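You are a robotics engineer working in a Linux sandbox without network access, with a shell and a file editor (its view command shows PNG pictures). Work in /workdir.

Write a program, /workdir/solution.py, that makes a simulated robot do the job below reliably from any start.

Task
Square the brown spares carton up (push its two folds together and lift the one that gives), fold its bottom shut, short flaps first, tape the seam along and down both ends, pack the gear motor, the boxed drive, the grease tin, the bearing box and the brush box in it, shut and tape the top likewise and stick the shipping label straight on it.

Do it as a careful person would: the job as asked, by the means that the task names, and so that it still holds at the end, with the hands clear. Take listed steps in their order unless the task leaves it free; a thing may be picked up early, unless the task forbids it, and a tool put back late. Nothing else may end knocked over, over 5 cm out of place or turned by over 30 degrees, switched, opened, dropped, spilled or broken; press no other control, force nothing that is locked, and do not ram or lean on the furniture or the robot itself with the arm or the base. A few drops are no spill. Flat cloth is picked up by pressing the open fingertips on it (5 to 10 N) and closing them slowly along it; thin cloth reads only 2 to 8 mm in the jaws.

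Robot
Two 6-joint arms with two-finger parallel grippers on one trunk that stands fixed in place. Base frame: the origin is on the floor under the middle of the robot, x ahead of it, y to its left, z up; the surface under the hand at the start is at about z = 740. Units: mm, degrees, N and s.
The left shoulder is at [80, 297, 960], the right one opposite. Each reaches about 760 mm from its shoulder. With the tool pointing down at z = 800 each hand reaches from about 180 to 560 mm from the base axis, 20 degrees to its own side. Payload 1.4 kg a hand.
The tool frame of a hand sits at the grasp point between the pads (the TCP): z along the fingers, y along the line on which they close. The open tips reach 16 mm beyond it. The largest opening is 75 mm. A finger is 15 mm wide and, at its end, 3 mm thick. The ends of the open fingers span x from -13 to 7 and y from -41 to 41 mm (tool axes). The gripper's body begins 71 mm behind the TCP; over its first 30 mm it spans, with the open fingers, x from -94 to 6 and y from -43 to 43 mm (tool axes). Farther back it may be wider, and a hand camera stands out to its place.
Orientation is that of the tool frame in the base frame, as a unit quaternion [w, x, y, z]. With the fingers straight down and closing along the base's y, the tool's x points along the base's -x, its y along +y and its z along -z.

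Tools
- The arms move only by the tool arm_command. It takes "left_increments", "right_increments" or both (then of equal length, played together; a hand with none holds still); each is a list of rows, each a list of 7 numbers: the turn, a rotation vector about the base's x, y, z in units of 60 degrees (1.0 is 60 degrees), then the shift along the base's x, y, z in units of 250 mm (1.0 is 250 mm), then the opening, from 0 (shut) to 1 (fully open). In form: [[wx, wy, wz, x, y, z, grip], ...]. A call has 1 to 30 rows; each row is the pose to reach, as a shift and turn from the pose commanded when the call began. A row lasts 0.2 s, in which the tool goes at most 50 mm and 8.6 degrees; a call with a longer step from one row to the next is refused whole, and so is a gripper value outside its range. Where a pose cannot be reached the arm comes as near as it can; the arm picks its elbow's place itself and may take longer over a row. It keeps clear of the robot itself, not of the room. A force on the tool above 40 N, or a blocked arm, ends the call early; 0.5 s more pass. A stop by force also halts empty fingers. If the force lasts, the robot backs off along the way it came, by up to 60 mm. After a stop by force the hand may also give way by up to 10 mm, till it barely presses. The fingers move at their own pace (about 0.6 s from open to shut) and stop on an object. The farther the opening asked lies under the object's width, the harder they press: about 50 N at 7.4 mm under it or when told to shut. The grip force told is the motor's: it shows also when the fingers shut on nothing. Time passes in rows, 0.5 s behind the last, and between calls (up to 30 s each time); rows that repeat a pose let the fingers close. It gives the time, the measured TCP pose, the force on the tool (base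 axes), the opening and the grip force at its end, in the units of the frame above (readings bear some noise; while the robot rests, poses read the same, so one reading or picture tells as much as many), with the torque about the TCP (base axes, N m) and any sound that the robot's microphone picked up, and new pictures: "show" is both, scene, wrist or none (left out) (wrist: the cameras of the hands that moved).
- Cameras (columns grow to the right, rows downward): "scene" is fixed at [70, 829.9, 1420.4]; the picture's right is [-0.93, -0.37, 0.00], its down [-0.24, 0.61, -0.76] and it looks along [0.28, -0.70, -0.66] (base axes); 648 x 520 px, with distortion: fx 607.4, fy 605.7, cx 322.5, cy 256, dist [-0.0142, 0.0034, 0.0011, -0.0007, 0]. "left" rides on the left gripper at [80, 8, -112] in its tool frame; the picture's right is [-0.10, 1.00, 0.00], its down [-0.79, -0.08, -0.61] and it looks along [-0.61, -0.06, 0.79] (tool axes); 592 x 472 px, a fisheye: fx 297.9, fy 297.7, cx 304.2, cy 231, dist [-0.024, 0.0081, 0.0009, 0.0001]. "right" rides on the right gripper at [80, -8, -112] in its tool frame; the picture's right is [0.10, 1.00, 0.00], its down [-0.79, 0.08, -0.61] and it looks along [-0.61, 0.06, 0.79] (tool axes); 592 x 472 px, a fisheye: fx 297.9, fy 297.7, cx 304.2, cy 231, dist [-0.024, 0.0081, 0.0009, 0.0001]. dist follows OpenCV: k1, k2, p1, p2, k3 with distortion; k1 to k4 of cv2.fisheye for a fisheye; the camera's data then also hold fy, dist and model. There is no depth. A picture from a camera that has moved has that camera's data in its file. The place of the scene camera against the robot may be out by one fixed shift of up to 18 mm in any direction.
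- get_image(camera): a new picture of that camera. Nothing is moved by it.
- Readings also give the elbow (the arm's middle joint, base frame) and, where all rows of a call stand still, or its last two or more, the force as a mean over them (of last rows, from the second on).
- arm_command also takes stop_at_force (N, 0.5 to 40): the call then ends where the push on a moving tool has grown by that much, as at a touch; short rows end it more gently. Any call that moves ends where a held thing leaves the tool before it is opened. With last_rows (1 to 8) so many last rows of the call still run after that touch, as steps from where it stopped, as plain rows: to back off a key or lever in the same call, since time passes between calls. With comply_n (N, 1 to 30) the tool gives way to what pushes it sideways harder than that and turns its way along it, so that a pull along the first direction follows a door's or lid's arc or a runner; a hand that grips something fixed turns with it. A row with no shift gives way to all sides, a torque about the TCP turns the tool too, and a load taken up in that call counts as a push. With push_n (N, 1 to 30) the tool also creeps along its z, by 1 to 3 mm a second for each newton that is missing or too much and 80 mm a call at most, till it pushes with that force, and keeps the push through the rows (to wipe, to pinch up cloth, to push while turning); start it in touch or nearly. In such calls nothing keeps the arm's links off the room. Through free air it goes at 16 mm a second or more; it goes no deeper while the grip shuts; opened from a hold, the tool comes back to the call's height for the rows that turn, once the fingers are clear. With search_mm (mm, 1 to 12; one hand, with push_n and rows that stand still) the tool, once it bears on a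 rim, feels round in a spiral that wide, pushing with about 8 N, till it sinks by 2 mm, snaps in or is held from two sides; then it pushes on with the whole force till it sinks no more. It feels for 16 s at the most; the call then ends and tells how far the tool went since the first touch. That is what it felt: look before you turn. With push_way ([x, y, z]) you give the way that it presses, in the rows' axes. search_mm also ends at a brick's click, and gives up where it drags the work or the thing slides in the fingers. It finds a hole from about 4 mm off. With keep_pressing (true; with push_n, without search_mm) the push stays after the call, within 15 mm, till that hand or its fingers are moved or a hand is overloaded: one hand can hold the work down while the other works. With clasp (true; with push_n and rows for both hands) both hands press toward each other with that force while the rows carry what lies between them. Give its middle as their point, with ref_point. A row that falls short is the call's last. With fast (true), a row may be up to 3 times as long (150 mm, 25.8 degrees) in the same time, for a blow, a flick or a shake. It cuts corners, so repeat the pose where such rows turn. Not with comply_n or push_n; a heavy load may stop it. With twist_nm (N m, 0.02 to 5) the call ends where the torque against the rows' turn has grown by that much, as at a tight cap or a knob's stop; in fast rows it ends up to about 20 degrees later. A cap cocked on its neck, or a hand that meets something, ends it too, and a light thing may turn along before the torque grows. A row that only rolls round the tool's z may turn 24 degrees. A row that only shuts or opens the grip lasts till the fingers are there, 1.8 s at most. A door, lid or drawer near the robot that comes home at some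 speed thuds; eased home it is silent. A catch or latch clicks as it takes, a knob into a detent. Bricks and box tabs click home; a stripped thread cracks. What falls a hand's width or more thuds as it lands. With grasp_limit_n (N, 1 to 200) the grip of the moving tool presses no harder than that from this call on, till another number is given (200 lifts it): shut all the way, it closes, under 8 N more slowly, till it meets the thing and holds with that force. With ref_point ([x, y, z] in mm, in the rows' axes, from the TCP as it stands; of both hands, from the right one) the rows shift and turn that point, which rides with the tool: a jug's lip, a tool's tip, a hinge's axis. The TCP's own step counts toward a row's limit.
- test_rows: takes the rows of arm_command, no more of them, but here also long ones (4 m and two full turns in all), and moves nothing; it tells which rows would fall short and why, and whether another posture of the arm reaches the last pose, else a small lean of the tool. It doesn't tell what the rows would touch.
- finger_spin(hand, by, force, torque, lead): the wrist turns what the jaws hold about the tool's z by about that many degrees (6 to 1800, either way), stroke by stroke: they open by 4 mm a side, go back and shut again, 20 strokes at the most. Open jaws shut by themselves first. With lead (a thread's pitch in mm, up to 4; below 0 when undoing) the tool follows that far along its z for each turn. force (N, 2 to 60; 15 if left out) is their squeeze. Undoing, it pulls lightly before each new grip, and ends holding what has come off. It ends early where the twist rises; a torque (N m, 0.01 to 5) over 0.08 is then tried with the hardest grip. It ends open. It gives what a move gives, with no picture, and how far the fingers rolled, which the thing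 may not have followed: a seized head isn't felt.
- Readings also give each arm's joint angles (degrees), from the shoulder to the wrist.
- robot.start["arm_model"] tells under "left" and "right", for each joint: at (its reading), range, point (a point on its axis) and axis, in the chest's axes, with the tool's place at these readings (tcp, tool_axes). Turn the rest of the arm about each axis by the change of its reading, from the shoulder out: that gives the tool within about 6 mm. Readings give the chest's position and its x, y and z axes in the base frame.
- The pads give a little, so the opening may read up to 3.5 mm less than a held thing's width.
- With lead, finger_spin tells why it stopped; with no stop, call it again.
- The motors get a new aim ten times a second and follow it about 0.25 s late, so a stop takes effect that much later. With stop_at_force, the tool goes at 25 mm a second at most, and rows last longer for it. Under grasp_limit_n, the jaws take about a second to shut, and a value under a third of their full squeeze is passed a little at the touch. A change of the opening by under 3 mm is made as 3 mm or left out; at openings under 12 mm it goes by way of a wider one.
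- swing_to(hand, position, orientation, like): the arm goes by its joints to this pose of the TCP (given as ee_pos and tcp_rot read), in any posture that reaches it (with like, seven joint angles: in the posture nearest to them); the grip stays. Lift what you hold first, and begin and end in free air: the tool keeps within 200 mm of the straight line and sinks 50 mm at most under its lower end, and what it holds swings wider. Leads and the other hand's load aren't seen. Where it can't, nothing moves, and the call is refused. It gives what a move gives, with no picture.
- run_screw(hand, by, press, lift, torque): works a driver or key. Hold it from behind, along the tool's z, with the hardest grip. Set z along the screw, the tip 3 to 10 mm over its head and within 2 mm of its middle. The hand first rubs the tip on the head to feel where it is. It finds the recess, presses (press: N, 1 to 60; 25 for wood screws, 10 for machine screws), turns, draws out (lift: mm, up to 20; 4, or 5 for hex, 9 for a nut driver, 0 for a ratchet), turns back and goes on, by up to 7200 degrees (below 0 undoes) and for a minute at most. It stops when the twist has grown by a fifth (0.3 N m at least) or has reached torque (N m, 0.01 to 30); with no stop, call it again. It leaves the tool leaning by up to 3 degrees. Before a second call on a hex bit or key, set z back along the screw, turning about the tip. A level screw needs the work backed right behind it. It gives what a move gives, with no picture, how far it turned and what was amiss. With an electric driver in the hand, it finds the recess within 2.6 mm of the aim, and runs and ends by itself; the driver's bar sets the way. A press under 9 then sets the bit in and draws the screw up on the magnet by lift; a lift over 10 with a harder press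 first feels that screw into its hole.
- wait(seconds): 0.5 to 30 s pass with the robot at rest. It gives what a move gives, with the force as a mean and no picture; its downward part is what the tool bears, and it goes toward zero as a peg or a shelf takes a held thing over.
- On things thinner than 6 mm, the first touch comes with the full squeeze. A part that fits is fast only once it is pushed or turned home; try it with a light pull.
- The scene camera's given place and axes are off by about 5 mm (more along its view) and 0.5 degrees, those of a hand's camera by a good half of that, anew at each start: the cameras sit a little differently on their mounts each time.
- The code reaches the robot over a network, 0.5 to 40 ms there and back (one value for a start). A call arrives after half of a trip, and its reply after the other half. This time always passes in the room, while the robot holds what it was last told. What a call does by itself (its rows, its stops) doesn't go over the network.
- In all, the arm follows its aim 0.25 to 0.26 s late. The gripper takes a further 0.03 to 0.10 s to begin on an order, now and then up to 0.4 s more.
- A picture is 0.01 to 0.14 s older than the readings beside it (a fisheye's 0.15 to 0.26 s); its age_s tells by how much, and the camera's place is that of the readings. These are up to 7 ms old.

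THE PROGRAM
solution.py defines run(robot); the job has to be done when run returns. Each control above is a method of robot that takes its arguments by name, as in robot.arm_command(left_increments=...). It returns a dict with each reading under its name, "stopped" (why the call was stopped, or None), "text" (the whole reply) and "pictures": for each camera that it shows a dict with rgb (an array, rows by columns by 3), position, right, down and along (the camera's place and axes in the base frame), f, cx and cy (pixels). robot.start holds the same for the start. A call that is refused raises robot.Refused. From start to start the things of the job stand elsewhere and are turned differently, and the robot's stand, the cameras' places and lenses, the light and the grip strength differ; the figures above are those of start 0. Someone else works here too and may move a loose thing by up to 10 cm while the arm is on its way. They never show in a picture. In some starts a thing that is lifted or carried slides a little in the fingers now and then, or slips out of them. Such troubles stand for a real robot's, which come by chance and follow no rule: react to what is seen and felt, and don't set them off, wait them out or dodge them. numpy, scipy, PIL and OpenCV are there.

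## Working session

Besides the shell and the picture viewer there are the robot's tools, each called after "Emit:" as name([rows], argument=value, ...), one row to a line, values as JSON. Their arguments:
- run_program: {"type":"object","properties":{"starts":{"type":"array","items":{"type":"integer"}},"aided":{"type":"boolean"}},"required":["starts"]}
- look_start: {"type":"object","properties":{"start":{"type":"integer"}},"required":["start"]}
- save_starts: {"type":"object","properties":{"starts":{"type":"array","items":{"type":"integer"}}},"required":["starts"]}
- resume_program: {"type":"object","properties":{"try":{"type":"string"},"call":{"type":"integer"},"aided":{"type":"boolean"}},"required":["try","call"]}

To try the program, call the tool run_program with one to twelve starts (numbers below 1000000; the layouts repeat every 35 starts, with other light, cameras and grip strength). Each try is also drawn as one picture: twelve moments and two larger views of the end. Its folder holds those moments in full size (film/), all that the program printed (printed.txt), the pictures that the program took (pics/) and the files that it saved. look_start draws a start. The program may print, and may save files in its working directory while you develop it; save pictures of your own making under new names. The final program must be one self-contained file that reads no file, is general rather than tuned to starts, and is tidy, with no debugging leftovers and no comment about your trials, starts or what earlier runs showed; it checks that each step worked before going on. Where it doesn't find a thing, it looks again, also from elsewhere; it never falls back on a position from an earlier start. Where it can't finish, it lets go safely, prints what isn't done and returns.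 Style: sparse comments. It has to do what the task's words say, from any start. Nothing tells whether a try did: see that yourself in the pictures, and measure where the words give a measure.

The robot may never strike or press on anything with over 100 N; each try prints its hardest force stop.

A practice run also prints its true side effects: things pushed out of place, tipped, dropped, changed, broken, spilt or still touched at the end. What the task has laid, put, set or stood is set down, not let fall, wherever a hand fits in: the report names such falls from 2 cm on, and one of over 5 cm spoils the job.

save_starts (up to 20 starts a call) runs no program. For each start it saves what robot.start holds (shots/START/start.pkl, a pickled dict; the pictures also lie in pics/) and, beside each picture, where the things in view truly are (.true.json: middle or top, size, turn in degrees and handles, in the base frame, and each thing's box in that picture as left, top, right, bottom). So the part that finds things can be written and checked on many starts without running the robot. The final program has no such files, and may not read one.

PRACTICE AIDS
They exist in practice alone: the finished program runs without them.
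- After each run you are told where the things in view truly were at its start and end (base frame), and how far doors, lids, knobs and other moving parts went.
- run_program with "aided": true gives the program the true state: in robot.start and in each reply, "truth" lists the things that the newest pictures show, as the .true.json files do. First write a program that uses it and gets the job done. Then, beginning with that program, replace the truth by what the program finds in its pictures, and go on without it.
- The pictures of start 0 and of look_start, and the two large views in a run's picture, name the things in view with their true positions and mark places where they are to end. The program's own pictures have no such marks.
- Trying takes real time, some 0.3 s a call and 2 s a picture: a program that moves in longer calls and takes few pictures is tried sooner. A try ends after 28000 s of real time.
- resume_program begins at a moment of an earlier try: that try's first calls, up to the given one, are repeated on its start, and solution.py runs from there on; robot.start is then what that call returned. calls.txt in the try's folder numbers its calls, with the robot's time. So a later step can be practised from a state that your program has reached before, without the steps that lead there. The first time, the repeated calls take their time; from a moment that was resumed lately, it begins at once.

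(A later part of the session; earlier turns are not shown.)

```bash
cd /workdir; ls; ls src dev; wc -l src/*.py; ls runs | tail -5
```

```text
__pycache__
data
dev
pics
runs
shots
solution.py
src
start0
dev:
L.py
camerr.py
cart.py
dry.py
drypatch.py
e1.py
e10.py
e11.py
e12.py
e13.py
e14.py
e15.py
e16.py
e17.py
e18.py
e19.py
e2.py
e20.py
e21.py
e22.py
e23.py
e24.py
e3.py
e4.py
e5.py
e6.py
e7.py
e8.py
e9.py
flip.py
fold.py
geo.py
gunlib.py
kin.py
lay.py
lib0.py
mk.sh
mont.py
opt.py
optl.py
plan.py
pr.sh
resume.py
rs.py
s1.py
s10.py
s11.py
s2.py
s3.py
s4.py
s5.py
s6.py
s7.py
s8.py
s9.py
sh.py
shape.py
sil.py
sq.py
t1.py
top.py
trk.py
x1.py
x2.py

src:
arms.py
core.py
dev.py
job.py
mk.py
world.py
  182 src/arms.py
  216 src/core.py
  109 src/dev.py
  373 src/job.py
   11 src/mk.py
   60 src/world.py
  951 total
056_start5
057_start5
058_start5
059_start5
060_start5
```

```bash
cd /workdir/src; cat core.py arms.py
```

```text
"""Set up the brown spares carton, tape its bottom, pack it, tape its top and label it."""
from itertools import product

import cv2
import numpy as np
from scipy.optimize import least_squares
from scipy.spatial.transform import Rotation

X, Y, Z = EYE = np.eye(3)
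HANDS = ('left', 'right')
SIDE = {'left': 1, 'right': -1}
OTHER = {'left': 'right', 'right': 'left'}
TABLE = 740.0
TIP = 16.0
LIMITS = np.array([[-148, 173], [-88, 118], [2, 175], [-88, 88], [2, 178], [-118, 118]], float)
STIFFNESS = np.array([80, 80, 80, 10, 10, 10.0])  # N m per radian


class Failed(Exception):
    """A step did not work."""


# Geometry. Most of these functions take whole batches.

def vec(*a):
    return np.stack(np.broadcast_arrays(*a), -1).astype(float)


def dot(a, b):
    return (a * b).sum(-1)


def norm(a):
    return np.sqrt(dot(a, a))


def unit(a):
    return a / np.maximum(norm(a), 1e-9)[..., None]


def sin(deg):
    return np.sin(np.radians(deg))


def cos(deg):
    return np.cos(np.radians(deg))


def heading(deg):
    return vec(cos(deg), sin(deg), 0)


def azimuth(a):
    return np.degrees(np.arctan2(a[..., 1], a[..., 0]))


def wrap(deg, period=360):
    return (deg + period / 2) % period - period / 2


def rot(axis, deg):
    w = unit(axis) * np.radians(deg)[..., None]
    return Rotation.from_rotvec(w.reshape(-1, 3)).as_matrix().reshape(*w.shape, 3)


def turn_between(A, B):
    """The rotation vector, in degrees, that takes A to B."""
    return Rotation.from_matrix(B @ np.swapaxes(A, -1, -2)).as_rotvec(degrees=True)


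def apply(R, a):
    return dot(R, np.asarray(a)[..., None, :])


def frame(z, x):
    """Tool axes with the fingers along z and the camera's side toward x."""
    z = unit(z)
    x = unit(x - dot(x, z)[..., None] * z)
    x, z = np.broadcast_arrays(x, z)
    return np.stack([x, np.cross(z, x), z], -1)


def aimed(az, tilt, roll=0):
    """Fingers leaning from straight down toward az; with no roll the camera is underneath."""
    return rot(Z, az) @ rot(-Y, tilt) @ frame(-Z, -X) @ rot(Z, roll)


def search(score, lo, hi, size=240, rounds=7, first=None):
    """Maximises a batched score within bounds."""
    rng = np.random.default_rng(1)
    lo, hi = np.asarray(lo, float), np.asarray(hi, float)
    x = rng.uniform(lo, hi, (3 * size, len(lo)))
    if first is not None:
        x = np.vstack([first, x])
    s = score(x)
    for k in range(rounds):
        best = np.argsort(-s)[:size // 12]
        step = (hi - lo) * .1 * .62 ** k
        new = np.clip(x[rng.choice(best, size)] + step * rng.normal(size=(size, len(lo))), lo, hi)
        x, s = np.vstack([x[best], new]), np.concatenate([s[best], score(new)])
    return x[np.argmax(s)], s.max()


# The arms' kinematics and shape.

def joints_for(hand, p, R):
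    """Joint angles for a tool pose, and the degrees left to the nearest stop (below 0: out of reach)."""
    s, x, z = SIDE[hand], R[..., 0], R[..., 2]
    w = p - 166.3 * z - 44 * x - vec(60, 300 * s, 960)
    az = azimuth(w)
    e = heading(az)
    pitch = wrap(np.degrees(np.arctan2(dot(z, e), z[..., 2])) - 135) + 135
    r, h = dot(w, e) - 20 - 74 * sin(pitch), w[..., 2] - 74 * cos(pitch)
    c = (r * r + h * h - 264 ** 2 - 252.25 ** 2) / (2 * 264 * 252.25)
    bend = np.degrees(np.arccos(np.clip(c, -1, 1)))
    q2 = np.degrees(np.arctan2(r, h) - np.arctan2(252.25 * sin(bend), 264 + 252.25 * cos(bend)))
    out = np.degrees(np.arcsin(np.clip(dot(z, heading(az + 90)), -1, 1)))
    x0 = cos(pitch)[..., None] * e - sin(pitch)[..., None] * Z
    roll = np.degrees(np.arctan2(dot(x, np.cross(z, x0)), dot(x, x0)))
    q = vec(-s * az, q2, bend + 13.76, pitch - q2 - bend - 13.76, 90 + s * out, -s * roll)
    room = np.minimum(q - LIMITS[:, 0], LIMITS[:, 1] - q).min(-1)
    return q, np.minimum(room, (bend - 10) / 2) - 100 * np.maximum(c - 1, 0)


def chain(hand, q):
    """Tool pose, and the six joints' points and axes, at the joint angles q."""
    s = SIDE[hand]
    q1, q2, q3, q4, q5, q6 = np.moveaxis(q, -1, 0)[..., None]
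    e, n = heading(-s * q1[..., 0]), heading(90 - s * q1[..., 0])

    def way(t):
        return sin(t) * e + cos(t) * Z

    pitch = q2 + q3 + q4
    base = vec(60, 300 * s, 960) + 0 * e
    shoulder = base + 20 * e
    elbow = shoulder + 264 * way(q2)
    wrist = elbow + 252.25 * way(q2 + q3 - 13.76)
    w, x0 = wrist + 74 * way(pitch), way(pitch + 90)
    z = sin(q5) * way(pitch) - s * cos(q5) * n
    R = frame(z, cos(q6) * x0 - s * sin(q6) * np.cross(z, x0))
    points = np.stack([base, shoulder, elbow, wrist, w, w], -2)
    return w + 44 * R[..., 0] + 166.3 * z, R, points, np.stack([-s * Z + 0 * e, n, n, n, -s * x0, -s * z], -2)


def pressing(hand, p, R, *loads):
    """The pose to command so that the soft arm rests at (p, R) while it exerts the loads (force, point)."""
    q, room = joints_for(hand, p, R)
    if room < -5:
        return p, R
    points, axes = chain(hand, q)[2:]
    torque = sum(dot(axes, np.cross(at - points, force)) for force, at in loads) / 1000
    return chain(hand, q + np.degrees(torque / STIFFNESS))[:2]


PALM = np.array([(x, y, -77, 12) for x in (-84, -57, -30, -3) for y in (-33, -11, 11, 33)]
                + [(-44, 0, z, 31) for z in (-110, -140, -170)] + [(-80, 0, -96, 15), (91, -8, -124, 22), (91, 8, -124, 22)]
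                + [(x, 0, -122, 12) for x in (0, 22, 44, 66)], float)
FINGER = np.array([(x, r, z, r) for z, r, xs in ((14, 2, (-6, 5)), (2, 3.5, (-17, -7, 4)), (-12, 6, (-28, -14, 1)),
                                                 (-28, 8, (-42, -22, -1)), (-48, 11, (-80, -55, -30, -4))) for x in xs], float)


def hand_balls(opening, fingers=True):
    """The gripper as balls (x, y, z, radius) in the tool's axes."""
    one = FINGER + (0, opening / 2, 0, 0)
    return np.vstack([one, one * (1, -1, 1, 1), PALM]) if fingers else PALM


def arm_balls(hand, q, balls):
    """Centres and radii of the given balls, which ride on the tool, and of those of the arm."""
    p, R, at, axes = chain(hand, q)
    up = -SIDE[hand] * axes[..., 4, :]
    shoulder, elbow, wrist, w = (at[..., k, :] for k in (1, 2, 3, 4))
    links = [(w + t * up, 31) for t in (15, -15, -45, -70)] + [(wrist + t * axes[..., 3, :], 33) for t in (-15, 15)]
    links += [(wrist + t * (elbow - wrist), 37) for t in np.linspace(.15, 1, 6)]
    links += [(elbow + t * (shoulder - elbow), 42) for t in (.2, .4, .6)]
    centres = np.concatenate([p[..., None, :] + balls[:, :3] @ np.swapaxes(R, -1, -2), np.stack([c for c, _ in links], -2)], -2)
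    return centres, np.concatenate([balls[:, 3], [r for _, r in links]])


def block(centre, az, size):
    """An upright box on the table, as middle, axes and half sizes."""
    return vec(centre[0], centre[1], TABLE + size[2] / 2), rot(Z, az), np.array(size) / 2


def gaps(centres, radii, boxes):
    """The distance from each ball to the nearest box."""
    flat = centres.reshape(-1, 3).astype(np.float32)
    least = np.full(len(flat), 999, np.float32)
    for middle, axes, half in boxes:
        d = np.abs(np.float32(axes.T) @ flat.T - np.float32(middle @ axes)[:, None]) - np.float32(half)[:, None]
        least = np.minimum(least, np.sqrt((np.maximum(d, 0) ** 2).sum(0)) + np.minimum(d.max(0), 0))
    return least.reshape(centres.shape[:-1]) - radii


def link_box(a, b, r):
    return (a + b) / 2, frame(b - a, X if abs(unit(b - a)[0]) < .9 else Y), vec(r, r, norm(b - a) / 2 + r / 2)


def arm_boxes(hand, p, R, opening):
    at, axes = chain(hand, joints_for(hand, p, R)[0])[2:]
    up = -SIDE[hand] * axes[4]
    parts = (((-10, 0, -6), (17, opening / 2 + 10, 22)), ((-44, 0, -56), (51, max(43, opening / 2 + 25), 30)),
             ((-44, 0, -140), (30, 30, 56)), ((46, 0, -124), (62, 24, 18)))
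    return [(p + R @ vec(*c), R, vec(*half)) for c, half in parts] + [
        link_box(at[4] + 15 * up, at[4] - 74 * up, 34), link_box(at[2], at[3], 36), link_box(at[1], at[2], 40)]


TOP = (vec(400, 0, TABLE - 200), EYE, vec(1500, 1500, 200))
TRUNK = [(vec(60, 300 * s, 850), EYE, vec(50, 50, 115)) for s in (1, -1)] + [(vec(-60, 0, 1100), EYE, vec(60, 50, 400))]


def ease(hand, p, R, balls, boxes):
    """How well poses can be taken: the least of the joints' room in degrees and the clearance in millimetres."""
    q, room = joints_for(hand, p, R)
    return np.minimum(room, gaps(*arm_balls(hand, q, balls), boxes).min(-1)) if boxes else room


CAMERA = {h: vec(80, 8 * SIDE[h], -112) for h in HANDS}


def tipped(point, R, grip=0):
    """The waypoint that puts the fingertips at a point."""
    return point - TIP * R[..., 2], R, grip


def pushing(hand, point, R, force, grip=0):
    return (*pressing(hand, *tipped(point, R)[:2], (force, point)), grip)


def between(A, B, f):
    w = turn_between(A, B)
    return rot(w, f * norm(w)) @ A


def reachable(hand, p, R, grip):
    q, room = joints_for(hand, p, R)
    return (p, R, grip) if room > 0 else (*chain(hand, np.clip(q, np.maximum(LIMITS[:, 0], (-180, -90, 24, -90, 0, -180)), LIMITS[:, 1]))[:2], grip)


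class Arms:
    """Moves the arms through waypoints (place, axes, grip) and keeps their readings."""

    def __init__(self, robot):
        self.robot, self.read = robot, dict(robot.start)
        self.aim = {h: (*self.pose(h), min(1, self.opening(h) / 75)) for h in HANDS}

    def pose(self, hand):
        R = Rotation.from_quat(np.roll(self.read[hand + '_tcp_rot'], -1)).as_matrix()
        return np.array(self.read[hand + '_ee_pos'], float), R

    def tip(self, hand):
        p, R = self.pose(hand)
        return p + TIP * R[:, 2]

    def opening(self, hand):
        return self.read[hand + '_opening']

    def ask(self, control, **args):
        reply = getattr(self.robot, control)(**args)
        self.read.update(reply)
        return reply

    def picture(self, hand):
        shot = self.ask('get_image', camera=hand)['pictures'][hand]
        return dict(shot, hand=hand, poses={h: (*self.pose(h), self.opening(h)) for h in HANDS})

    def rows(self, ways, speed, turn):
        rows = {h: [self.aim[h]] for h in ways}
        for i in range(max(map(len, ways.values()))):
            legs = {h: (rows[h][-1], reachable(h, *way[min(i, len(way) - 1)])) for h, way in ways.items()}
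            need = max(max(norm(b[0] - a[0]) / speed, norm(turn_between(a[1], b[1])) / turn) for a, b in legs.values())
            n = max(1, int(np.ceil(need * 5 - 1e-6)))
            for h, (a, b) in legs.items():
                rows[h] += [(a[0] + (b[0] - a[0]) * k / n, between(a[1], b[1], k / n), b[2]) for k in range(1, n + 1)]
        return {h: r[1:] for h, r in rows.items()}

    def move(self, ways, speed=120, turn=35, hold=0, **options):
        """Plays a list of waypoints for each named hand. Tells whether an asked-for stop ended it."""
        rows = {h: r + r[-1:] * hold for h, r in self.rows(ways, speed, turn).items()}
        for i in range(0, len(next(iter(rows.values()))), 30):
            args = {h + '_increments': [[*map(float, turn_between(self.aim[h][1], R) / 60), *map(float, (p - self.aim[h][0]) / 250), float(grip)]
                                        for p, R, grip in r[i:i + 30]] for h, r in rows.items()}
            reply = self.ask('arm_command', **args, **options)
            short = [h for h in rows if any(key.startswith(h + ' hand out of reach') for key in reply)]
            for h, r in rows.items():
                self.aim[h] = r[i:i + 30][-1]
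                if reply['stopped'] or h in short:
                    self.aim[h] = (*self.pose(h), self.aim[h][2])
            if reply['stopped'] and 'stop_at_force' in options:
                return True
            if reply['stopped'] or short:
                raise Failed(reply['stopped'] or 'the %s hand fell short' % short[0])
        return False

    def both(self, pairs, **how):
        return self.move(dict(zip(HANDS, zip(*pairs))), **how)

    def lag(self, hand, most):
        """By how much the joints trail their command, as far as a force of `most` explains it."""
        q = joints_for(hand, *self.pose(hand))[0]
        lag = joints_for(hand, *self.aim[hand][:2])[0] - q
        points, axes = chain(hand, q)[2:]
        give = np.cross(axes, self.tip(hand) - points) / 1000 / STIFFNESS[:, None]
        force = np.linalg.lstsq(give, np.radians(lag), rcond=None)[0]
        return lag * min(1, most / max(norm(force), 1e-6))

    def track(self, goals, within=4, tries=3, most=16, speed=60):
        """Takes hands to waypoints against a load, leading each by what it lags. Tells how far off they stay."""
        for _ in range(tries):
            self.move({h: [(*chain(h, joints_for(h, p, R)[0] + self.lag(h, most))[:2], grip)] for h, (p, R, grip) in goals.items()}, speed=speed)
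            off = max(norm(self.tip(h) - p - TIP * R[:, 2]) for h, (p, R, _) in goals.items())
            if off < within:
                break
        return off

    def grip(self, hand, grip, hold=2, **options):
        self.move({hand: [(*self.aim[hand][:2], grip)]}, hold=hold, **options)
        return self.opening(hand)

    def shift(self, hand, by, **how):
        p, R, grip = self.aim[hand]
        self.move({hand: [(p + by, R, grip)]}, **how)

    def route(self, hand, goal, balls, boxes):
        """Joint angles along a clear way to the goal."""
        a, b = joints_for(hand, *self.aim[hand][:2])[0], joints_for(hand, *goal[:2])[0]
        t = np.linspace(0, 1, 25)
        bumps = np.stack([np.interp(t, (0, .2, .8, 1), y) for y in ((0, 1, 0, 0), (0, 0, 1, 0))], 1)

        def joints(x):
            return a + t[:, None] * (b - a) + bumps @ x.reshape(-1, 2, 6)

        ends = gaps(*arm_balls(hand, np.stack([a, b]), balls), boxes).min(-1) - 2
        wanted = np.minimum(35, np.minimum(ends[0] + 120 * t, ends[1] + 120 * (1 - t)))

        def lack(q):
            stops = np.minimum(q - LIMITS[:, 0], LIMITS[:, 1] - q).min(-1)
            room = np.minimum(stops, q[..., 2] - 24)
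            clear = gaps(*arm_balls(hand, q, balls), boxes).min(-1)
            return np.maximum(np.maximum(wanted - clear, 4 * (min(3, room[0, 0], room[0, -1]) - room)), 0).max(-1)

        def score(x):
            q = joints(x)
            return -lack(q) - .03 * norm(np.diff(q, axis=1) * (3, 3, 3, 1.5, 1.5, .7)).sum(-1)

        x = np.zeros(12)
        if lack(joints(x))[0] > 3:
            span = np.tile((25, 45, 45, 40, 30, 40), 2)
            x = search(score, -span, span, size=96, rounds=8, first=x)[0]
            if lack(joints(x))[0] > 25:
                raise Failed('no clear way for the %s hand' % hand)
        return joints(x)[0]

    def travel(self, goals, boxes, loads=None, speed=220):
        """Takes hands through free air to their waypoints, together where they stay well apart."""
        ways = {}
        for hand, goal in goals.items():
            other = OTHER[hand]
            p, R, grip = goals[other] if other in ways else self.aim[other]
            balls = hand_balls(75 * max(goal[2], self.aim[hand][2]))
            balls = np.vstack([balls, loads[hand]]) if loads and hand in loads else balls
            q = self.route(hand, goal, balls, [TOP] + TRUNK + boxes + arm_boxes(other, p, R, 75 * grip))
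            ways[hand] = q, balls
        if len(ways) == 2:
            (a, ra), (b, rb) = (arm_balls(h, *ways[h]) for h in HANDS)
            if (norm(a[:, :, None] - b[:, None]) - ra[:, None] - rb).min() > 40:
                return self.follow({h: w[0] for h, w in ways.items()}, goals, speed)
        for hand, (q, _) in ways.items():
            self.follow({hand: q}, goals, speed)

    def follow(self, joints, goals, speed):
        t = np.linspace(0, 24, 241)
        poses = {h: chain(h, np.stack([np.interp(t, range(25), j) for j in q.T], 1))[:2] for h, q in joints.items()}
        time = np.max([np.maximum(norm(np.diff(p, axis=0)) / speed, norm(turn_between(R[:-1], R[1:])) / 39) for p, R in poses.values()], 0)
        time = np.concatenate([[0], np.cumsum(time)])
        at = np.searchsorted(time, np.linspace(0, time[-1], int(time[-1] * 5) + 2)[1:-1])
        self.move({h: [(p[i], R[i], goals[h][2]) for i in at] + [goals[h]] for h, (p, R) in poses.items()}, speed=245, turn=42)

    def viewpoint(self, hand, target, boxes, az, tilt, far, other=None, grip=0):
        """A waypoint whose camera sees the target from about that direction and distance."""
        p, R, g = other or self.aim[OTHER[hand]]
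        boxes = [TOP] + TRUNK + boxes + arm_boxes(OTHER[hand], p, R, 75 * g)
        now = joints_for(hand, *self.aim[hand][:2])[0]

        def poses(x):
            V = aimed(az + x[:, 0], tilt + x[:, 1], x[:, 2])
            R = V @ rot(Y, 19)
            return target - (far + x[:, 3:]) * V[..., 2] - apply(R, CAMERA[hand]), R

        def score(x):
            q, room = joints_for(hand, *poses(x))
            clear = gaps(*arm_balls(hand, q, hand_balls(75 * grip)), boxes).min(-1)
            cost = .1 * np.abs(x[:, 0]) + .3 * np.abs(x[:, 1]) + .05 * np.abs(x[:, 3]) + .05 * np.abs(q - now).max(-1)
            return 3 * np.minimum(np.minimum(room - 5, clear - 35), 0) - cost

        p, R = poses(search(score, (-60, -20, -180, -100), (60, 20, 180, 100), size=120)[0][None])
        return p[0], R[0], grip
```

```bash
cd /workdir/src; cat world.py job.py
```

```text
# The things of the job. Sizes are given along their own direction, across it, and upward.

GOODS = ('gear motor', 'boxed drive', 'grease tin', 'bearing box', 'brush box')
SIZES = {'gear motor': (92, 40, 40), 'boxed drive': (85, 50, 32), 'grease tin': (50, 50, 40), 'bearing box': (42, 42, 28),
         'brush box': (56, 36, 22), 'label feeder': (118, 120, 75), 'flat carton': (261, 392, 13), 'tube': (261, 237, 167)}
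GUN_PARTS = (((-92, -17, 29), (61, 14, 15)), ((26, 9, 29), (56, 54, 29)), ((117, -33, 29), (37, 30, 29)))
LABEL = vec(114, 76, 0)
HALF = vec(118.5, 83.5, 0)
FLAP = 80.0
STANDING, UPRIGHT = 921.5, 841.0


class Thing:
    def __init__(self, name, centre, az):
        self.name, self.centre, self.az = name, vec(centre[0], centre[1], TABLE), az

    def at(self, u, v=0, z=0):
        return self.centre + apply(rot(Z, self.az), vec(u, v, z))

    def boxes(self):
        if self.name == 'tape gun':
            return [(self.at(*c), rot(Z, self.az), vec(*half)) for c, half in GUN_PARTS]
        label = [(self.at(-26, 0, 75), rot(Z, self.az), LABEL / 2 + Z)] if self.name == 'label feeder' else []
        return [block(self.centre, self.az, SIZES[self.name])] + label


class Carton(Thing):
    """The carton on end. Its direction is that of the seam; even flaps are the short ones, and 90 degrees is shut."""

    def __init__(self, centre, az, hinge, flaps=(0, 0, 0, 0)):
        super().__init__('carton', centre, az)
        self.hinge, self.flaps = hinge, np.array(flaps, float)

    def out(self, k):
        return heading(self.az + 90 * k)

    def facing(self, way):
        return max(range(4), key=lambda k: self.out(k) @ way)

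    def crease(self, k):
        return self.centre + (HALF[k % 2] - 1.8) * self.out(k) + (self.hinge - TABLE - 3.8 * (1 - k % 2)) * Z

    def boxes(self):
        boxes = []
        for k in range(4):
            R, top, width = rot(Z, self.az + 90 * k), self.crease(k), HALF[1 - k % 2]
            F = R @ rot(-Y, self.flaps[k])
            boxes += [(top - (top[2] - TABLE) / 2 * Z, R, vec(1.8, width, (top[2] - TABLE) / 2)),
                      (top + FLAP / 2 * F[:, 2], F, vec(1.8, width - 5, FLAP / 2))]
        return boxes


# The tape gun: where it is held, its roller and its centre of mass, and its shape as balls.
HANDLE, ROLLER, GUN_MASS = vec(-55, -17, 20), vec(141, -50, 29), vec(20, -10, 29)
GUN_WEIGHT = 3.8
GUN_BALLS = np.array([(x, -17, 29, 17) for x in range(-138, -30, 26)] + [(27 + 28 * cos(a), 9 + 28 * sin(a), 29, 29) for a in range(0, 360, 45)]
                     + [(x, y, z, 14) for x, y in ((95, -18), (95, -45), (118, -22), (141, -50), (141, -14)) for z in (14, 44)], float)
WORKING_GRIP = aimed(180, 0)


class Job:
    def __init__(self, robot):
        self.arms = Arms(robot)
        self.things, self.edge = {}, None

    @property
    def carton(self):
        return self.things['carton']

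    def boxes(self, *skip):
        rear = block(self.edge.at(720, 700), self.edge.az, (400, 2000, 240))
        return [rear] + [box for name, thing in self.things.items() if name not in skip for box in thing.boxes()]

    def travel(self, skip=(), loads=None, **goals):
        self.arms.travel(goals, self.boxes(*skip), loads)

    def best(self, hand, poses, lo, hi, opening=0, skip=(), cost=None, enough=15, extra=(), load=None):
        """The choice within bounds for which a run of poses is easiest to take."""
        boxes = TRUNK + self.boxes(*skip) + list(extra)
        balls = hand_balls(opening) if load is None else np.vstack([hand_balls(opening), load])

        def score(x):
            return np.minimum(ease(hand, *poses(x), balls, boxes).min(-1), enough) - (cost(x) if cost else 0)

        x = search(score, lo, hi, size=120)[0]
        return x, ease(hand, *poses(x[None]), balls, boxes).min()

    def survey(self):
        shots = []
        for az, r, z, tilt in ((0, 110, 1135, 10), (-12, 200, 1155, 20)):
            goals = {}
            for h in HANDS:
                R = aimed(az * SIDE[h], tilt)
                goals[h] = vec(60, 300 * SIDE[h], z) + r * heading(az * SIDE[h]) - R @ CAMERA[h], R, 0
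            self.arms.travel(goals, [])
            shots += [self.arms.picture(h) for h in HANDS]
        self.edge, self.things = self.find_all(shots)

    def work_place(self):
        """The spot nearest the middle of both arms' reach where the carton can be turned."""
        boxes = self.boxes('carton')

        def score(x):
            p = vec(x[:, 0], x[:, 1], TABLE + 10)
            inside = (p - self.edge.centre) @ heading(self.edge.az)
            return np.minimum(gaps(p, 165, boxes), 0) + 3 * np.minimum(inside - 105, 0) - .3 * norm(x - (385, 0))

        return vec(*search(score, (300, -150), (600, 200))[0], TABLE)

    # Squaring

    def square(self):
        arms, flat = self.arms, self.carton
        left, turn = heading(flat.az + 90), rot(Z, flat.az)

        def stop_poses(x):
            R = turn @ aimed(x[:, :1], x[:, 1:2], x[:, 2:3])
            return tipped(flat.at(x[:, 3:], vec(202, 170), 4), R)[:2]

        def lift_poses(x):
            R = turn @ rot(X, 14) @ aimed(0, x[:, :1])
            return tipped(flat.at(x[:, 1:], vec(-205, -195), 4), R)[:2]

        x, _ = self.best('left', stop_poses, (-90, 10, -125, -32), (-10, 45, -55, 10), skip=['carton'],
                         cost=lambda x: np.abs(x - (-50, 30, -90, -15)) @ (.1, .2, .1, .1))
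        y, _ = self.best('right', lift_poses, (5, -28), (45, 0), skip=['carton'], cost=lambda y: np.abs(y - (20, x[3])) @ (.15, .2))
        stop, lifter = stop_poses(x[None])[1][0, 0], lift_poses(y[None])[1][0, 0]
        A, C = flat.at(x[3], 195), flat.at(y[1], -195)
        self.travel(left=tipped(A + 7 * left + 70 * Z, stop), right=tipped(C - 10 * left + 70 * Z, lifter))
        self.look_at_folds()
        arms.both([(tipped(A + 7 * left + 14 * Z, stop), tipped(C - 10 * left + 14 * Z, lifter))], speed=80)
        arms.both([(pushing('left', A + 7 * left - 2 * Z, stop, -6 * Z), pushing('right', C - 10 * left + Z, lifter, -3 * Z))], speed=30)
        A, floor = arms.tip('left'), arms.tip('right')[2]

        def at(angle, push, press=7, shift=0):
            fold = C + 160 * ((cos(2) - cos(angle)) * left + (sin(angle) - sin(2)) * Z)
            way = unit(A - fold)
            return (pushing('left', A + shift * left + (0 if press else 10) * Z, stop, -push * way * (1, 1, 0) - press * Z),
                    pushing('right', fold + shift * left, lifter, push * way))

        for height in (6, 4, 2, 5, 3):
            C[2] = floor + height
            arms.move({'right': [tipped(C - 9 * left, lifter), tipped(C, lifter), pushing('right', C + 3 * left, lifter, 4 * left)]}, speed=40)
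            C = arms.tip('right')
            arms.both([at(*s) for s in ((2, 4), (3, 8), (4.5, 12), (4.5, 17), (4.5, 23), (9, 22), (14, 20), (22, 14), (35, 8))], speed=50)
            self.note('opened', C[2] - floor, norm(A - C), norm(A - C) - norm(arms.tip('left') - arms.tip('right')))
            if norm(A - C) - norm(arms.tip('left') - arms.tip('right')) > 12:
                break
            arms.both([at(14, 8), at(2, 4), at(2, 0)], speed=60)
        else:
            raise Failed('the carton does not open')
        shift = float(np.clip((self.work_place() - flat.at(0, 77)) @ left, -170, -50))
        arms.both([at(45, 5), at(60, 4), at(75, 3), at(88, 3), at(88, 3, 0), at(88, 3, 0, shift)], speed=70)
        self.things['carton'] = Thing('tube', flat.at(0, 77 + shift), flat.az)
        self.break_creases()
        self.see_tube()

    def break_creases(self):
        """Bends the tube well past square with open jaws astride its top crease, so that it stays square by itself."""
        arms, tube = self.arms, self.carton
        ahead, left = heading(tube.az), heading(tube.az + 90)

        def astride(lean, angle):
            S = rot(Z, tube.az) @ rot(X, 90 - angle / 2)
            corner = tube.at(-5, -HALF[0] - 165 * cos(angle), 2 + 165 * sin(angle))
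            return corner - (27 * cos(angle / 2) / sin(angle / 2))[..., None] * S[..., 2], S @ aimed(0, lean)

        lean = self.best('right', lambda x: tipped(*astride(x, vec(90, 115, 140)))[:2], [10], [55], 55, ['carton'],
                         lambda x: .1 * np.abs(x[:, 0] - 20))[0][0]

        def at(angle, push, press, by=0):
            point, R = astride(lean, np.float64(angle))
            return pushing('right', point + by, R, push * left - press * Z, .73)

        arms.move({'right': [at(88, 3, 0, -38 * left - 2 * Z), at(88, 3, 0, -34 * left + 16 * Z), at(90, 3, 0, 16 * Z), at(90, 3, 0), at(91, 3, 9)]}, speed=50)
        self.watch('astride')
        p, R, _ = arms.aim['left']
        arms.move({'left': [(p + 30 * left + 25 * Z, R, 0), (p + 60 * left + 200 * Z - 40 * ahead, R, 0),
                            (p + 150 * left + 220 * Z - 60 * ahead, R, 0)]}, speed=180)
        self.watch('left off')
        arms.move({'right': [at(100, 2.5, 9), at(112, 1.5, 8), at(124, 1, 7), at(136, 1, 9)]}, speed=60)
        arms.ask('wait', seconds=6)
        self.watch('over')
        arms.move({'right': [at(124, 0, 3), at(112, 0, 2), at(100, 0, 1), at(88, 0, 0), at(88, 0, 0, 60 * Z - 50 * left)]}, speed=80)
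        self.watch('off')

    def stand_up(self):
        """Tips the lying tube over its far end by its upper long flap, so that its bottom comes up."""
        arms, tube, place = self.arms, self.carton, self.work_place()
        pivots = tube.at(131), place - HALF[1] * X
        stages = np.array([(0, 0, 0, 32), (15, 0, 0, 17), (31, 0, 0, 0), (31, 0, 25, 0), (50, .5, 25, 0), (70, 1, 25, 0),
                           (70, 1, 0, 0), (80, 1, 0, 0), (90, 1, 0, 0), (0, 0, 0, 32)], float)
        depth = vec(*[18] * 9, -32)[:, None]

        def poses(x, s):
            tilt, share, lift, bend = stages.T
            A = rot(Z, tube.az * (1 - share)) @ rot(Y, tilt)
            F = A @ rot(Y, bend)
            p = pivots[0] + share[:, None] * (pivots[1] - pivots[0]) + lift[:, None] * Z + apply(A, vec(-262, x[:, 1:], 165))
            return p + depth * F[..., 0], F @ rot(Z, -s * x[:, :1]) @ frame(X, s * Y)

        options = {h: self.best(h, lambda x: poses(x, SIDE[h]), (0, -25), (55, 25), 60, ['carton'],
                                lambda x: np.abs(x - (30, 0)) @ (.1, .2)) for h in HANDS}
        hand = max(HANDS, key=lambda h: options[h][1])
        self.note('stand', options)
        p, R = (a[0] for a in poses(options[hand][0][None], SIDE[hand]))
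        self.rest(OTHER[hand])
        self.travel(**{hand: (p[9], R[9], .8)})
        arms.move({hand: [(p[0], R[0], .8), (p[0], R[0], .5), (p[1], R[1], .35), (p[2], R[2], .2)]}, speed=70)
        if not 1.2 < arms.grip(hand, 0, hold=3) < 6:
            raise Failed('the flap is not between the fingers')
        arms.move({hand: [(p[k], R[k], 0) for k in (3, 4, 5)]}, speed=80)
        arms.move({hand: [(p[k], R[k], 0) for k in (6, 7, 8)]}, speed=50)
        self.things['carton'] = Carton(place, 90, STANDING)
        arms.grip(hand, .5)
        arms.shift(hand, 35 * Z - 30 * R[8][:, 2])
        self.see_carton()

    def rest(self, *hands):
        goals = {}
        for h in hands:
            goals[h] = vec(290, 290 * SIDE[h], 1040), aimed(-15 * SIDE[h], 25), 0
        self.travel(**goals)

    def look(self, target, far=340, tilt=38):
        """Pictures of a point from both sides."""
        goals = {}
        for h in HANDS:
            az = azimuth(target - vec(100, 400 * SIDE[h], 0))
            goals[h] = self.arms.viewpoint(h, target, self.boxes(), az, tilt, far, goals.get(OTHER[h]))
        self.travel(**goals)
        return [self.arms.picture(h) for h in HANDS]

    def turn_carton(self, az):
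        """Carries the carton by an upright long flap to the work place, with its seam toward az."""
        arms, c, place = self.arms, self.carton, self.work_place()
        share = np.linspace(0, 1, 7)
        skew, along = (g.reshape(-1, 1) for g in np.meshgrid(np.arange(-10, 56, 5.0), np.arange(-45, 46, 15.0)))
        boxes, options = TRUNK + self.boxes('carton'), []
        for hand, k, back, by in product(HANDS, (1, 3), (0, 180), wrap(az - c.az, 180) + vec(-180, 0, 180)):
            if abs(by) < 125:
                p = c.centre + share[:, None] * (place - c.centre) + apply(rot(Z, by * share), c.crease(k) - c.centre + 60 * Z + along[..., None] * c.out(0))
                R = aimed(c.az + back + by * share, skew)
                room = np.minimum(ease(hand, p + 12 * Z, R, hand_balls(50), boxes).min(-1), ease(hand, p[:, 0], R[:, 0], PALM, c.boxes()))
                room = np.minimum(room, joints_for(hand, p[:, ::6] + 50 * Z, R[:, ::6])[1].min(-1) + 5)
                score = np.minimum(room, 15) - .08 * np.abs(along[:, 0]) - .02 * abs(by) - .03 * np.abs(skew[:, 0])
                i = score.argmax()
                options.append((score[i], hand, p[i], R[i], c.az + by))
        score, hand, p, R, az = max(options, key=lambda option: option[0])
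        self.note('turn', score, hand, az)
        self.rest(OTHER[hand])
        self.travel(**{hand: (p[0] + 50 * Z, R[0], .65)})
        arms.move({hand: [(p[0], R[0], .65)]}, speed=70)
        if not 1.2 < arms.grip(hand, 0, hold=3) < 6:
            raise Failed('the flap is not between the fingers')
        arms.move({hand: [(a + 14 * Z, b, 0) for a, b in zip(p, R)]}, speed=80, turn=30)
        arms.move({hand: [(p[-1], R[-1], 0)]}, speed=30)
        self.things['carton'] = Carton(place, wrap(az - 45, 180) + 45, c.hinge, c.flaps)
        arms.grip(hand, .5)
        arms.shift(hand, 50 * Z)
        self.see_carton()

    # Folding

    def fork(self, hand, x, inward, up, lean):
        """Open jaws at a hand's flap: the upper fingertip folds it, the lower one centres the carton from outside the wall."""
        c, s = self.carton, SIDE[hand]
        k = c.facing(s * Y)
        S = aimed(azimuth(-c.out(k)), lean, -90 * s)
        R = S @ rot(-Y, x[:, 1:])
        upper = c.crease(k) - inward[:, None] * c.out(k) + up[:, None] * Z + x[:, :1, None] * S[..., 0]
        return upper - TIP * R[..., 2] - 38 * R[..., 1] * np.sign(R[..., 2:, 1]), R

    def fold_pair(self, deep, seconds):
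        """Folds the flaps to the left and right together, holds them at the last of the given stages, and lets go."""
        arms, c = self.arms, self.carton
        there = [(-30, 50, 45), (0, 48, 45), (28, 47, 45), (48, 42, 45), (54, 20, 42)] + deep
        stages = np.array(there + deep[-2::-1] + [(52, 15, 38), (40, 50, 42), (5, 80, 42), (-35, 85, 45)], float)
        boxes = TRUNK + self.boxes('carton') + [box for k in range(4) if k % 2 != c.facing(Y) % 2 for box in c.boxes()[2 * k:2 * k + 2]]

        def score(x):
            room = [ease(h, *self.fork(h, x[:, (0, 1 + i)], *stages.T), hand_balls(75), boxes).min(-1) for i, h in enumerate(HANDS)]
            return np.minimum(np.minimum(*room), 14) - np.abs(x - (15, 0, 0)) @ (.08, .08, .08)

        x, room = search(score, (0, -10, -10), (50, 30, 30), size=60, rounds=5)
        self.note('fork', x, room)
        ways = {h: [(p, R, 1) for p, R in zip(*(a[0] for a in self.fork(h, x[None, (0, 1 + i)], *stages.T)))] for i, h in enumerate(HANDS)}
        last = len(there) - 1
        self.travel(**{h: way[0] for h, way in ways.items()})
        arms.move({h: way[1:2] for h, way in ways.items()}, speed=70)
        for k in range(2, last):
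            arms.track({h: way[k] for h, way in ways.items()}, tries=1)
        self.note('folded', arms.track({h: way[last] for h, way in ways.items()}, within=2.5, tries=4))
        self.watch('over')
        arms.ask('wait', seconds=seconds)
        arms.move({h: way[last + 1:] for h, way in ways.items()}, speed=90)

    def fold_short(self):
        self.fold_pair([(54, 0, 35), (48, -24, 27), (34, -44, 19)], 5)
        self.carton.flaps[::2] = 88
        self.see_carton()

    def fold_long(self):
        self.fold_pair([(55, 10, 38), (55, 2, 35)], 8)
        self.carton.flaps[1::2] = 50
        self.see_carton()

    def hold_shut(self):
        """The left hand's two fingers press the long flaps down at the near end of the seam."""
        arms, c = self.arms, self.carton
        R, top = aimed(c.az, 29), c.at(-80, 0, c.hinge - TABLE + 2)
        self.travel(left=tipped(top + 75 * Z, R, 1))
        for height in (45, 22, 5):
            arms.track({'left': tipped(top + height * Z, R, 1)}, tries=1)
        self.note('held', arms.track({'left': tipped(top + 2 * Z, R, 1)}, tries=2), arms.read['left_contact_force'])
        arms.move({'left': [pushing('left', arms.tip('left'), R, -14 * Z, 1)]}, speed=40)
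        c.flaps[:] = 90
        self.watch('held')

    # Taping

    def holding(self, roller, G, force=0 * Z, weight=GUN_WEIGHT, grip=0):
        """The right hand's waypoint for a place of the gun's roller and a direction of its axes."""
        loads = (force, roller), (weight * Z, roller + G @ (GUN_MASS - ROLLER))
        return (*pressing('right', roller + G @ (HANDLE - ROLLER), G @ self.gun_grip, *loads), grip)

    def gun_load(self):
        return {'right': np.column_stack([(GUN_BALLS[:, :3] - HANDLE) @ self.gun_grip, GUN_BALLS[:, 3]])}

    def carrying_grip(self):
        gun = self.things['tape gun']
        lean = self.best('right', lambda x: (gun.at(*HANDLE) + vec(0, 90)[:, None] * Z + 0 * x[..., None], aimed(gun.az + vec(0, 0), x)),
                         [20], [45], 52, ['tape gun'], lambda x: .1 * x[:, 0], 12)[0][0]
        return aimed(0, lean)

    def take_gun(self, grip):
        arms, self.gun_grip = self.arms, grip

        def at(lift, weight, opening):
            gun = self.things['tape gun']
            return self.holding(gun.at(*ROLLER) + lift * Z, rot(Z, gun.az), weight=weight, grip=opening)

        self.travel(right=at(90, 0, .7))
        self.see_gun()
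        arms.move({'right': [at(60, 0, .7), at(0, 0, .7)]}, speed=80)
        arms.track({'right': at(0, 0, .7)}, within=2, tries=1, most=3)
        if not 17 < arms.grip('right', 0, hold=3) < 27:
            raise Failed('the gun is not between the fingers')
        arms.move({'right': [at(5, GUN_WEIGHT, 0), at(80, GUN_WEIGHT, 0)]}, speed=80)
        return self.things.pop('tape gun')

    def put_gun(self, place):
        def at(lift, weight=GUN_WEIGHT, opening=0):
            return self.holding(place.at(*ROLLER) + lift * Z, rot(Z, place.az), weight=weight, grip=opening)

        self.travel(right=at(80), loads=self.gun_load())
        self.arms.move({'right': [at(12)]}, speed=90)
        self.arms.move({'right': [at(0), at(0, 0)]}, speed=35)
        self.arms.grip('right', .7)
        self.arms.move({'right': [at(90, 0, .7)]})
        self.things['tape gun'] = place

    def parking_place(self, grip):
        """Where the gun can be laid down with the given grip and taken again with the working one."""
        work, boxes = self.work_place(), self.boxes('tape gun', 'carton')

        def score(x):
            G = rot(Z, x[:, 2:])
            centre = vec(x[:, :1], x[:, 1:2], TABLE)
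            balls = centre + apply(G, GUN_BALLS[:, :3])
            handle = centre + apply(G, HANDLE) + vec(0, 90)[:, None] * Z
            reach = [ease('right', handle, (G @ g).repeat(2, 1), hand_balls(52), TRUNK + boxes).min(-1) for g in (grip, WORKING_GRIP)]
            clear = gaps(balls, GUN_BALLS[:, 3], boxes).min(-1)
            apart = (norm((balls - work)[..., :2]) - GUN_BALLS[:, 3]).min(-1) - 165
            inside = self.on_table(balls[:, 5:]).min(-1) - 20
            rooms = np.stack([2.5 * reach[0], 2.5 * reach[1], clear, apart, inside])
            return np.minimum(rooms.min(0), 30) + .1 * np.minimum(rooms, 70).sum(0)

        x, room = search(score, (200, -750, -150), (700, -100, 130), size=480)
        self.note('park', x, room)
        return Thing('tape gun', x, x[2])

    def on_table(self, points):
        local = (points - self.edge.centre) @ rot(Z, self.edge.az)
        return np.minimum(local[..., 0], local[..., 1])

    def turn_gun(self):
        """Lays the gun down turned, because the hand can take the working grip only from there."""
        self.first_grip = self.carrying_grip()
        place = self.parking_place(self.first_grip)
        self.gun_home = self.take_gun(self.first_grip)
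        self.put_gun(place)

    def tape(self):
        """Tapes up the far end, along the seam and down the near end, where tipping the gun cuts the tape."""
        arms, c = self.arms, self.carton
        u, top = c.out(0), c.hinge + 3.5 - TABLE

        def at(along, up, tilt, push=0, press=0):
            G = rot(Z, c.az) @ rot(-Y, np.float64(tilt)) @ np.column_stack([-Z, X, -Y])
            return self.holding(c.at(along, 0, top + up), G, push * u - press * Z)

        def go(*stages, speed=45, **how):
            arms.move({'right': [at(*stage) for stage in stages]}, speed=speed, **how)

        place = self.take_gun(WORKING_GRIP)
        self.travel(right=at(110, 45, 22), loads=self.gun_load())
        go((146, 15, 20), (146, -20, 15), (146, -45, 11), speed=80)
        self.aim_gun()
        go((131, -45, 11, -4), speed=30, hold=3)
        go((131, 0, 14, -4), (131, 28, 18, -4), (105, 25, 18), (100, 12.5, 18, 0, 6), (50, 12.5, 10, 0, 6), (20, 12.5, 10, 0, 6))
        self.watch('half', 'left')
        (held, R), lean, pin = arms.pose('left'), aimed(c.az - 45, 45), c.at(20, 50, top)
        arms.move({'left': [(held + 25 * Z, R, 1)]}, speed=60)
        arms.move({'left': [(held + 35 * Z + 150 * c.out(1), R, 0), tipped(c.at(40, 150, top + 40), lean)]})
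        go((-40, 12.5, 35, 0, 6), (-90, 12.5, 50, 0, 6))
        arms.move({'left': [tipped(pin + 20 * Z, lean), tipped(pin, lean), pushing('left', pin, lean, -13 * Z)]}, speed=70)
        self.watch('pinned', 'left')
        go((-112, 15, 52, 0, 4), (-130, 10, 52, 0, 2), (-130, -5, 52, 2), (-126, -20, 52, 4), (-126, -48, 52, 4), speed=30)
        go((-126, -48, 18, 4), turn=12, hold=2)
        go((-165, -48, 30), (-175, 0, 40), (-160, 40, 40), speed=60)
        arms.move({'left': [tipped(pin + 20 * Z, lean), tipped(pin + 80 * Z + 100 * c.out(1), lean)]})
        c.flaps[:] = 90
        self.put_gun(place)
        self.see_carton()

    def steps(self):
        return [('look round', self.survey), ('square the carton', self.square), ('stand the carton up', self.stand_up),
                ('fold the short bottom flaps', self.fold_short), ('turn the carton', lambda: self.turn_carton(-20)),
                ('turn the gun', self.turn_gun),
                ('fold the long bottom flaps', self.fold_long), ('hold the bottom shut', self.hold_shut), ('tape the bottom', self.tape)]
```

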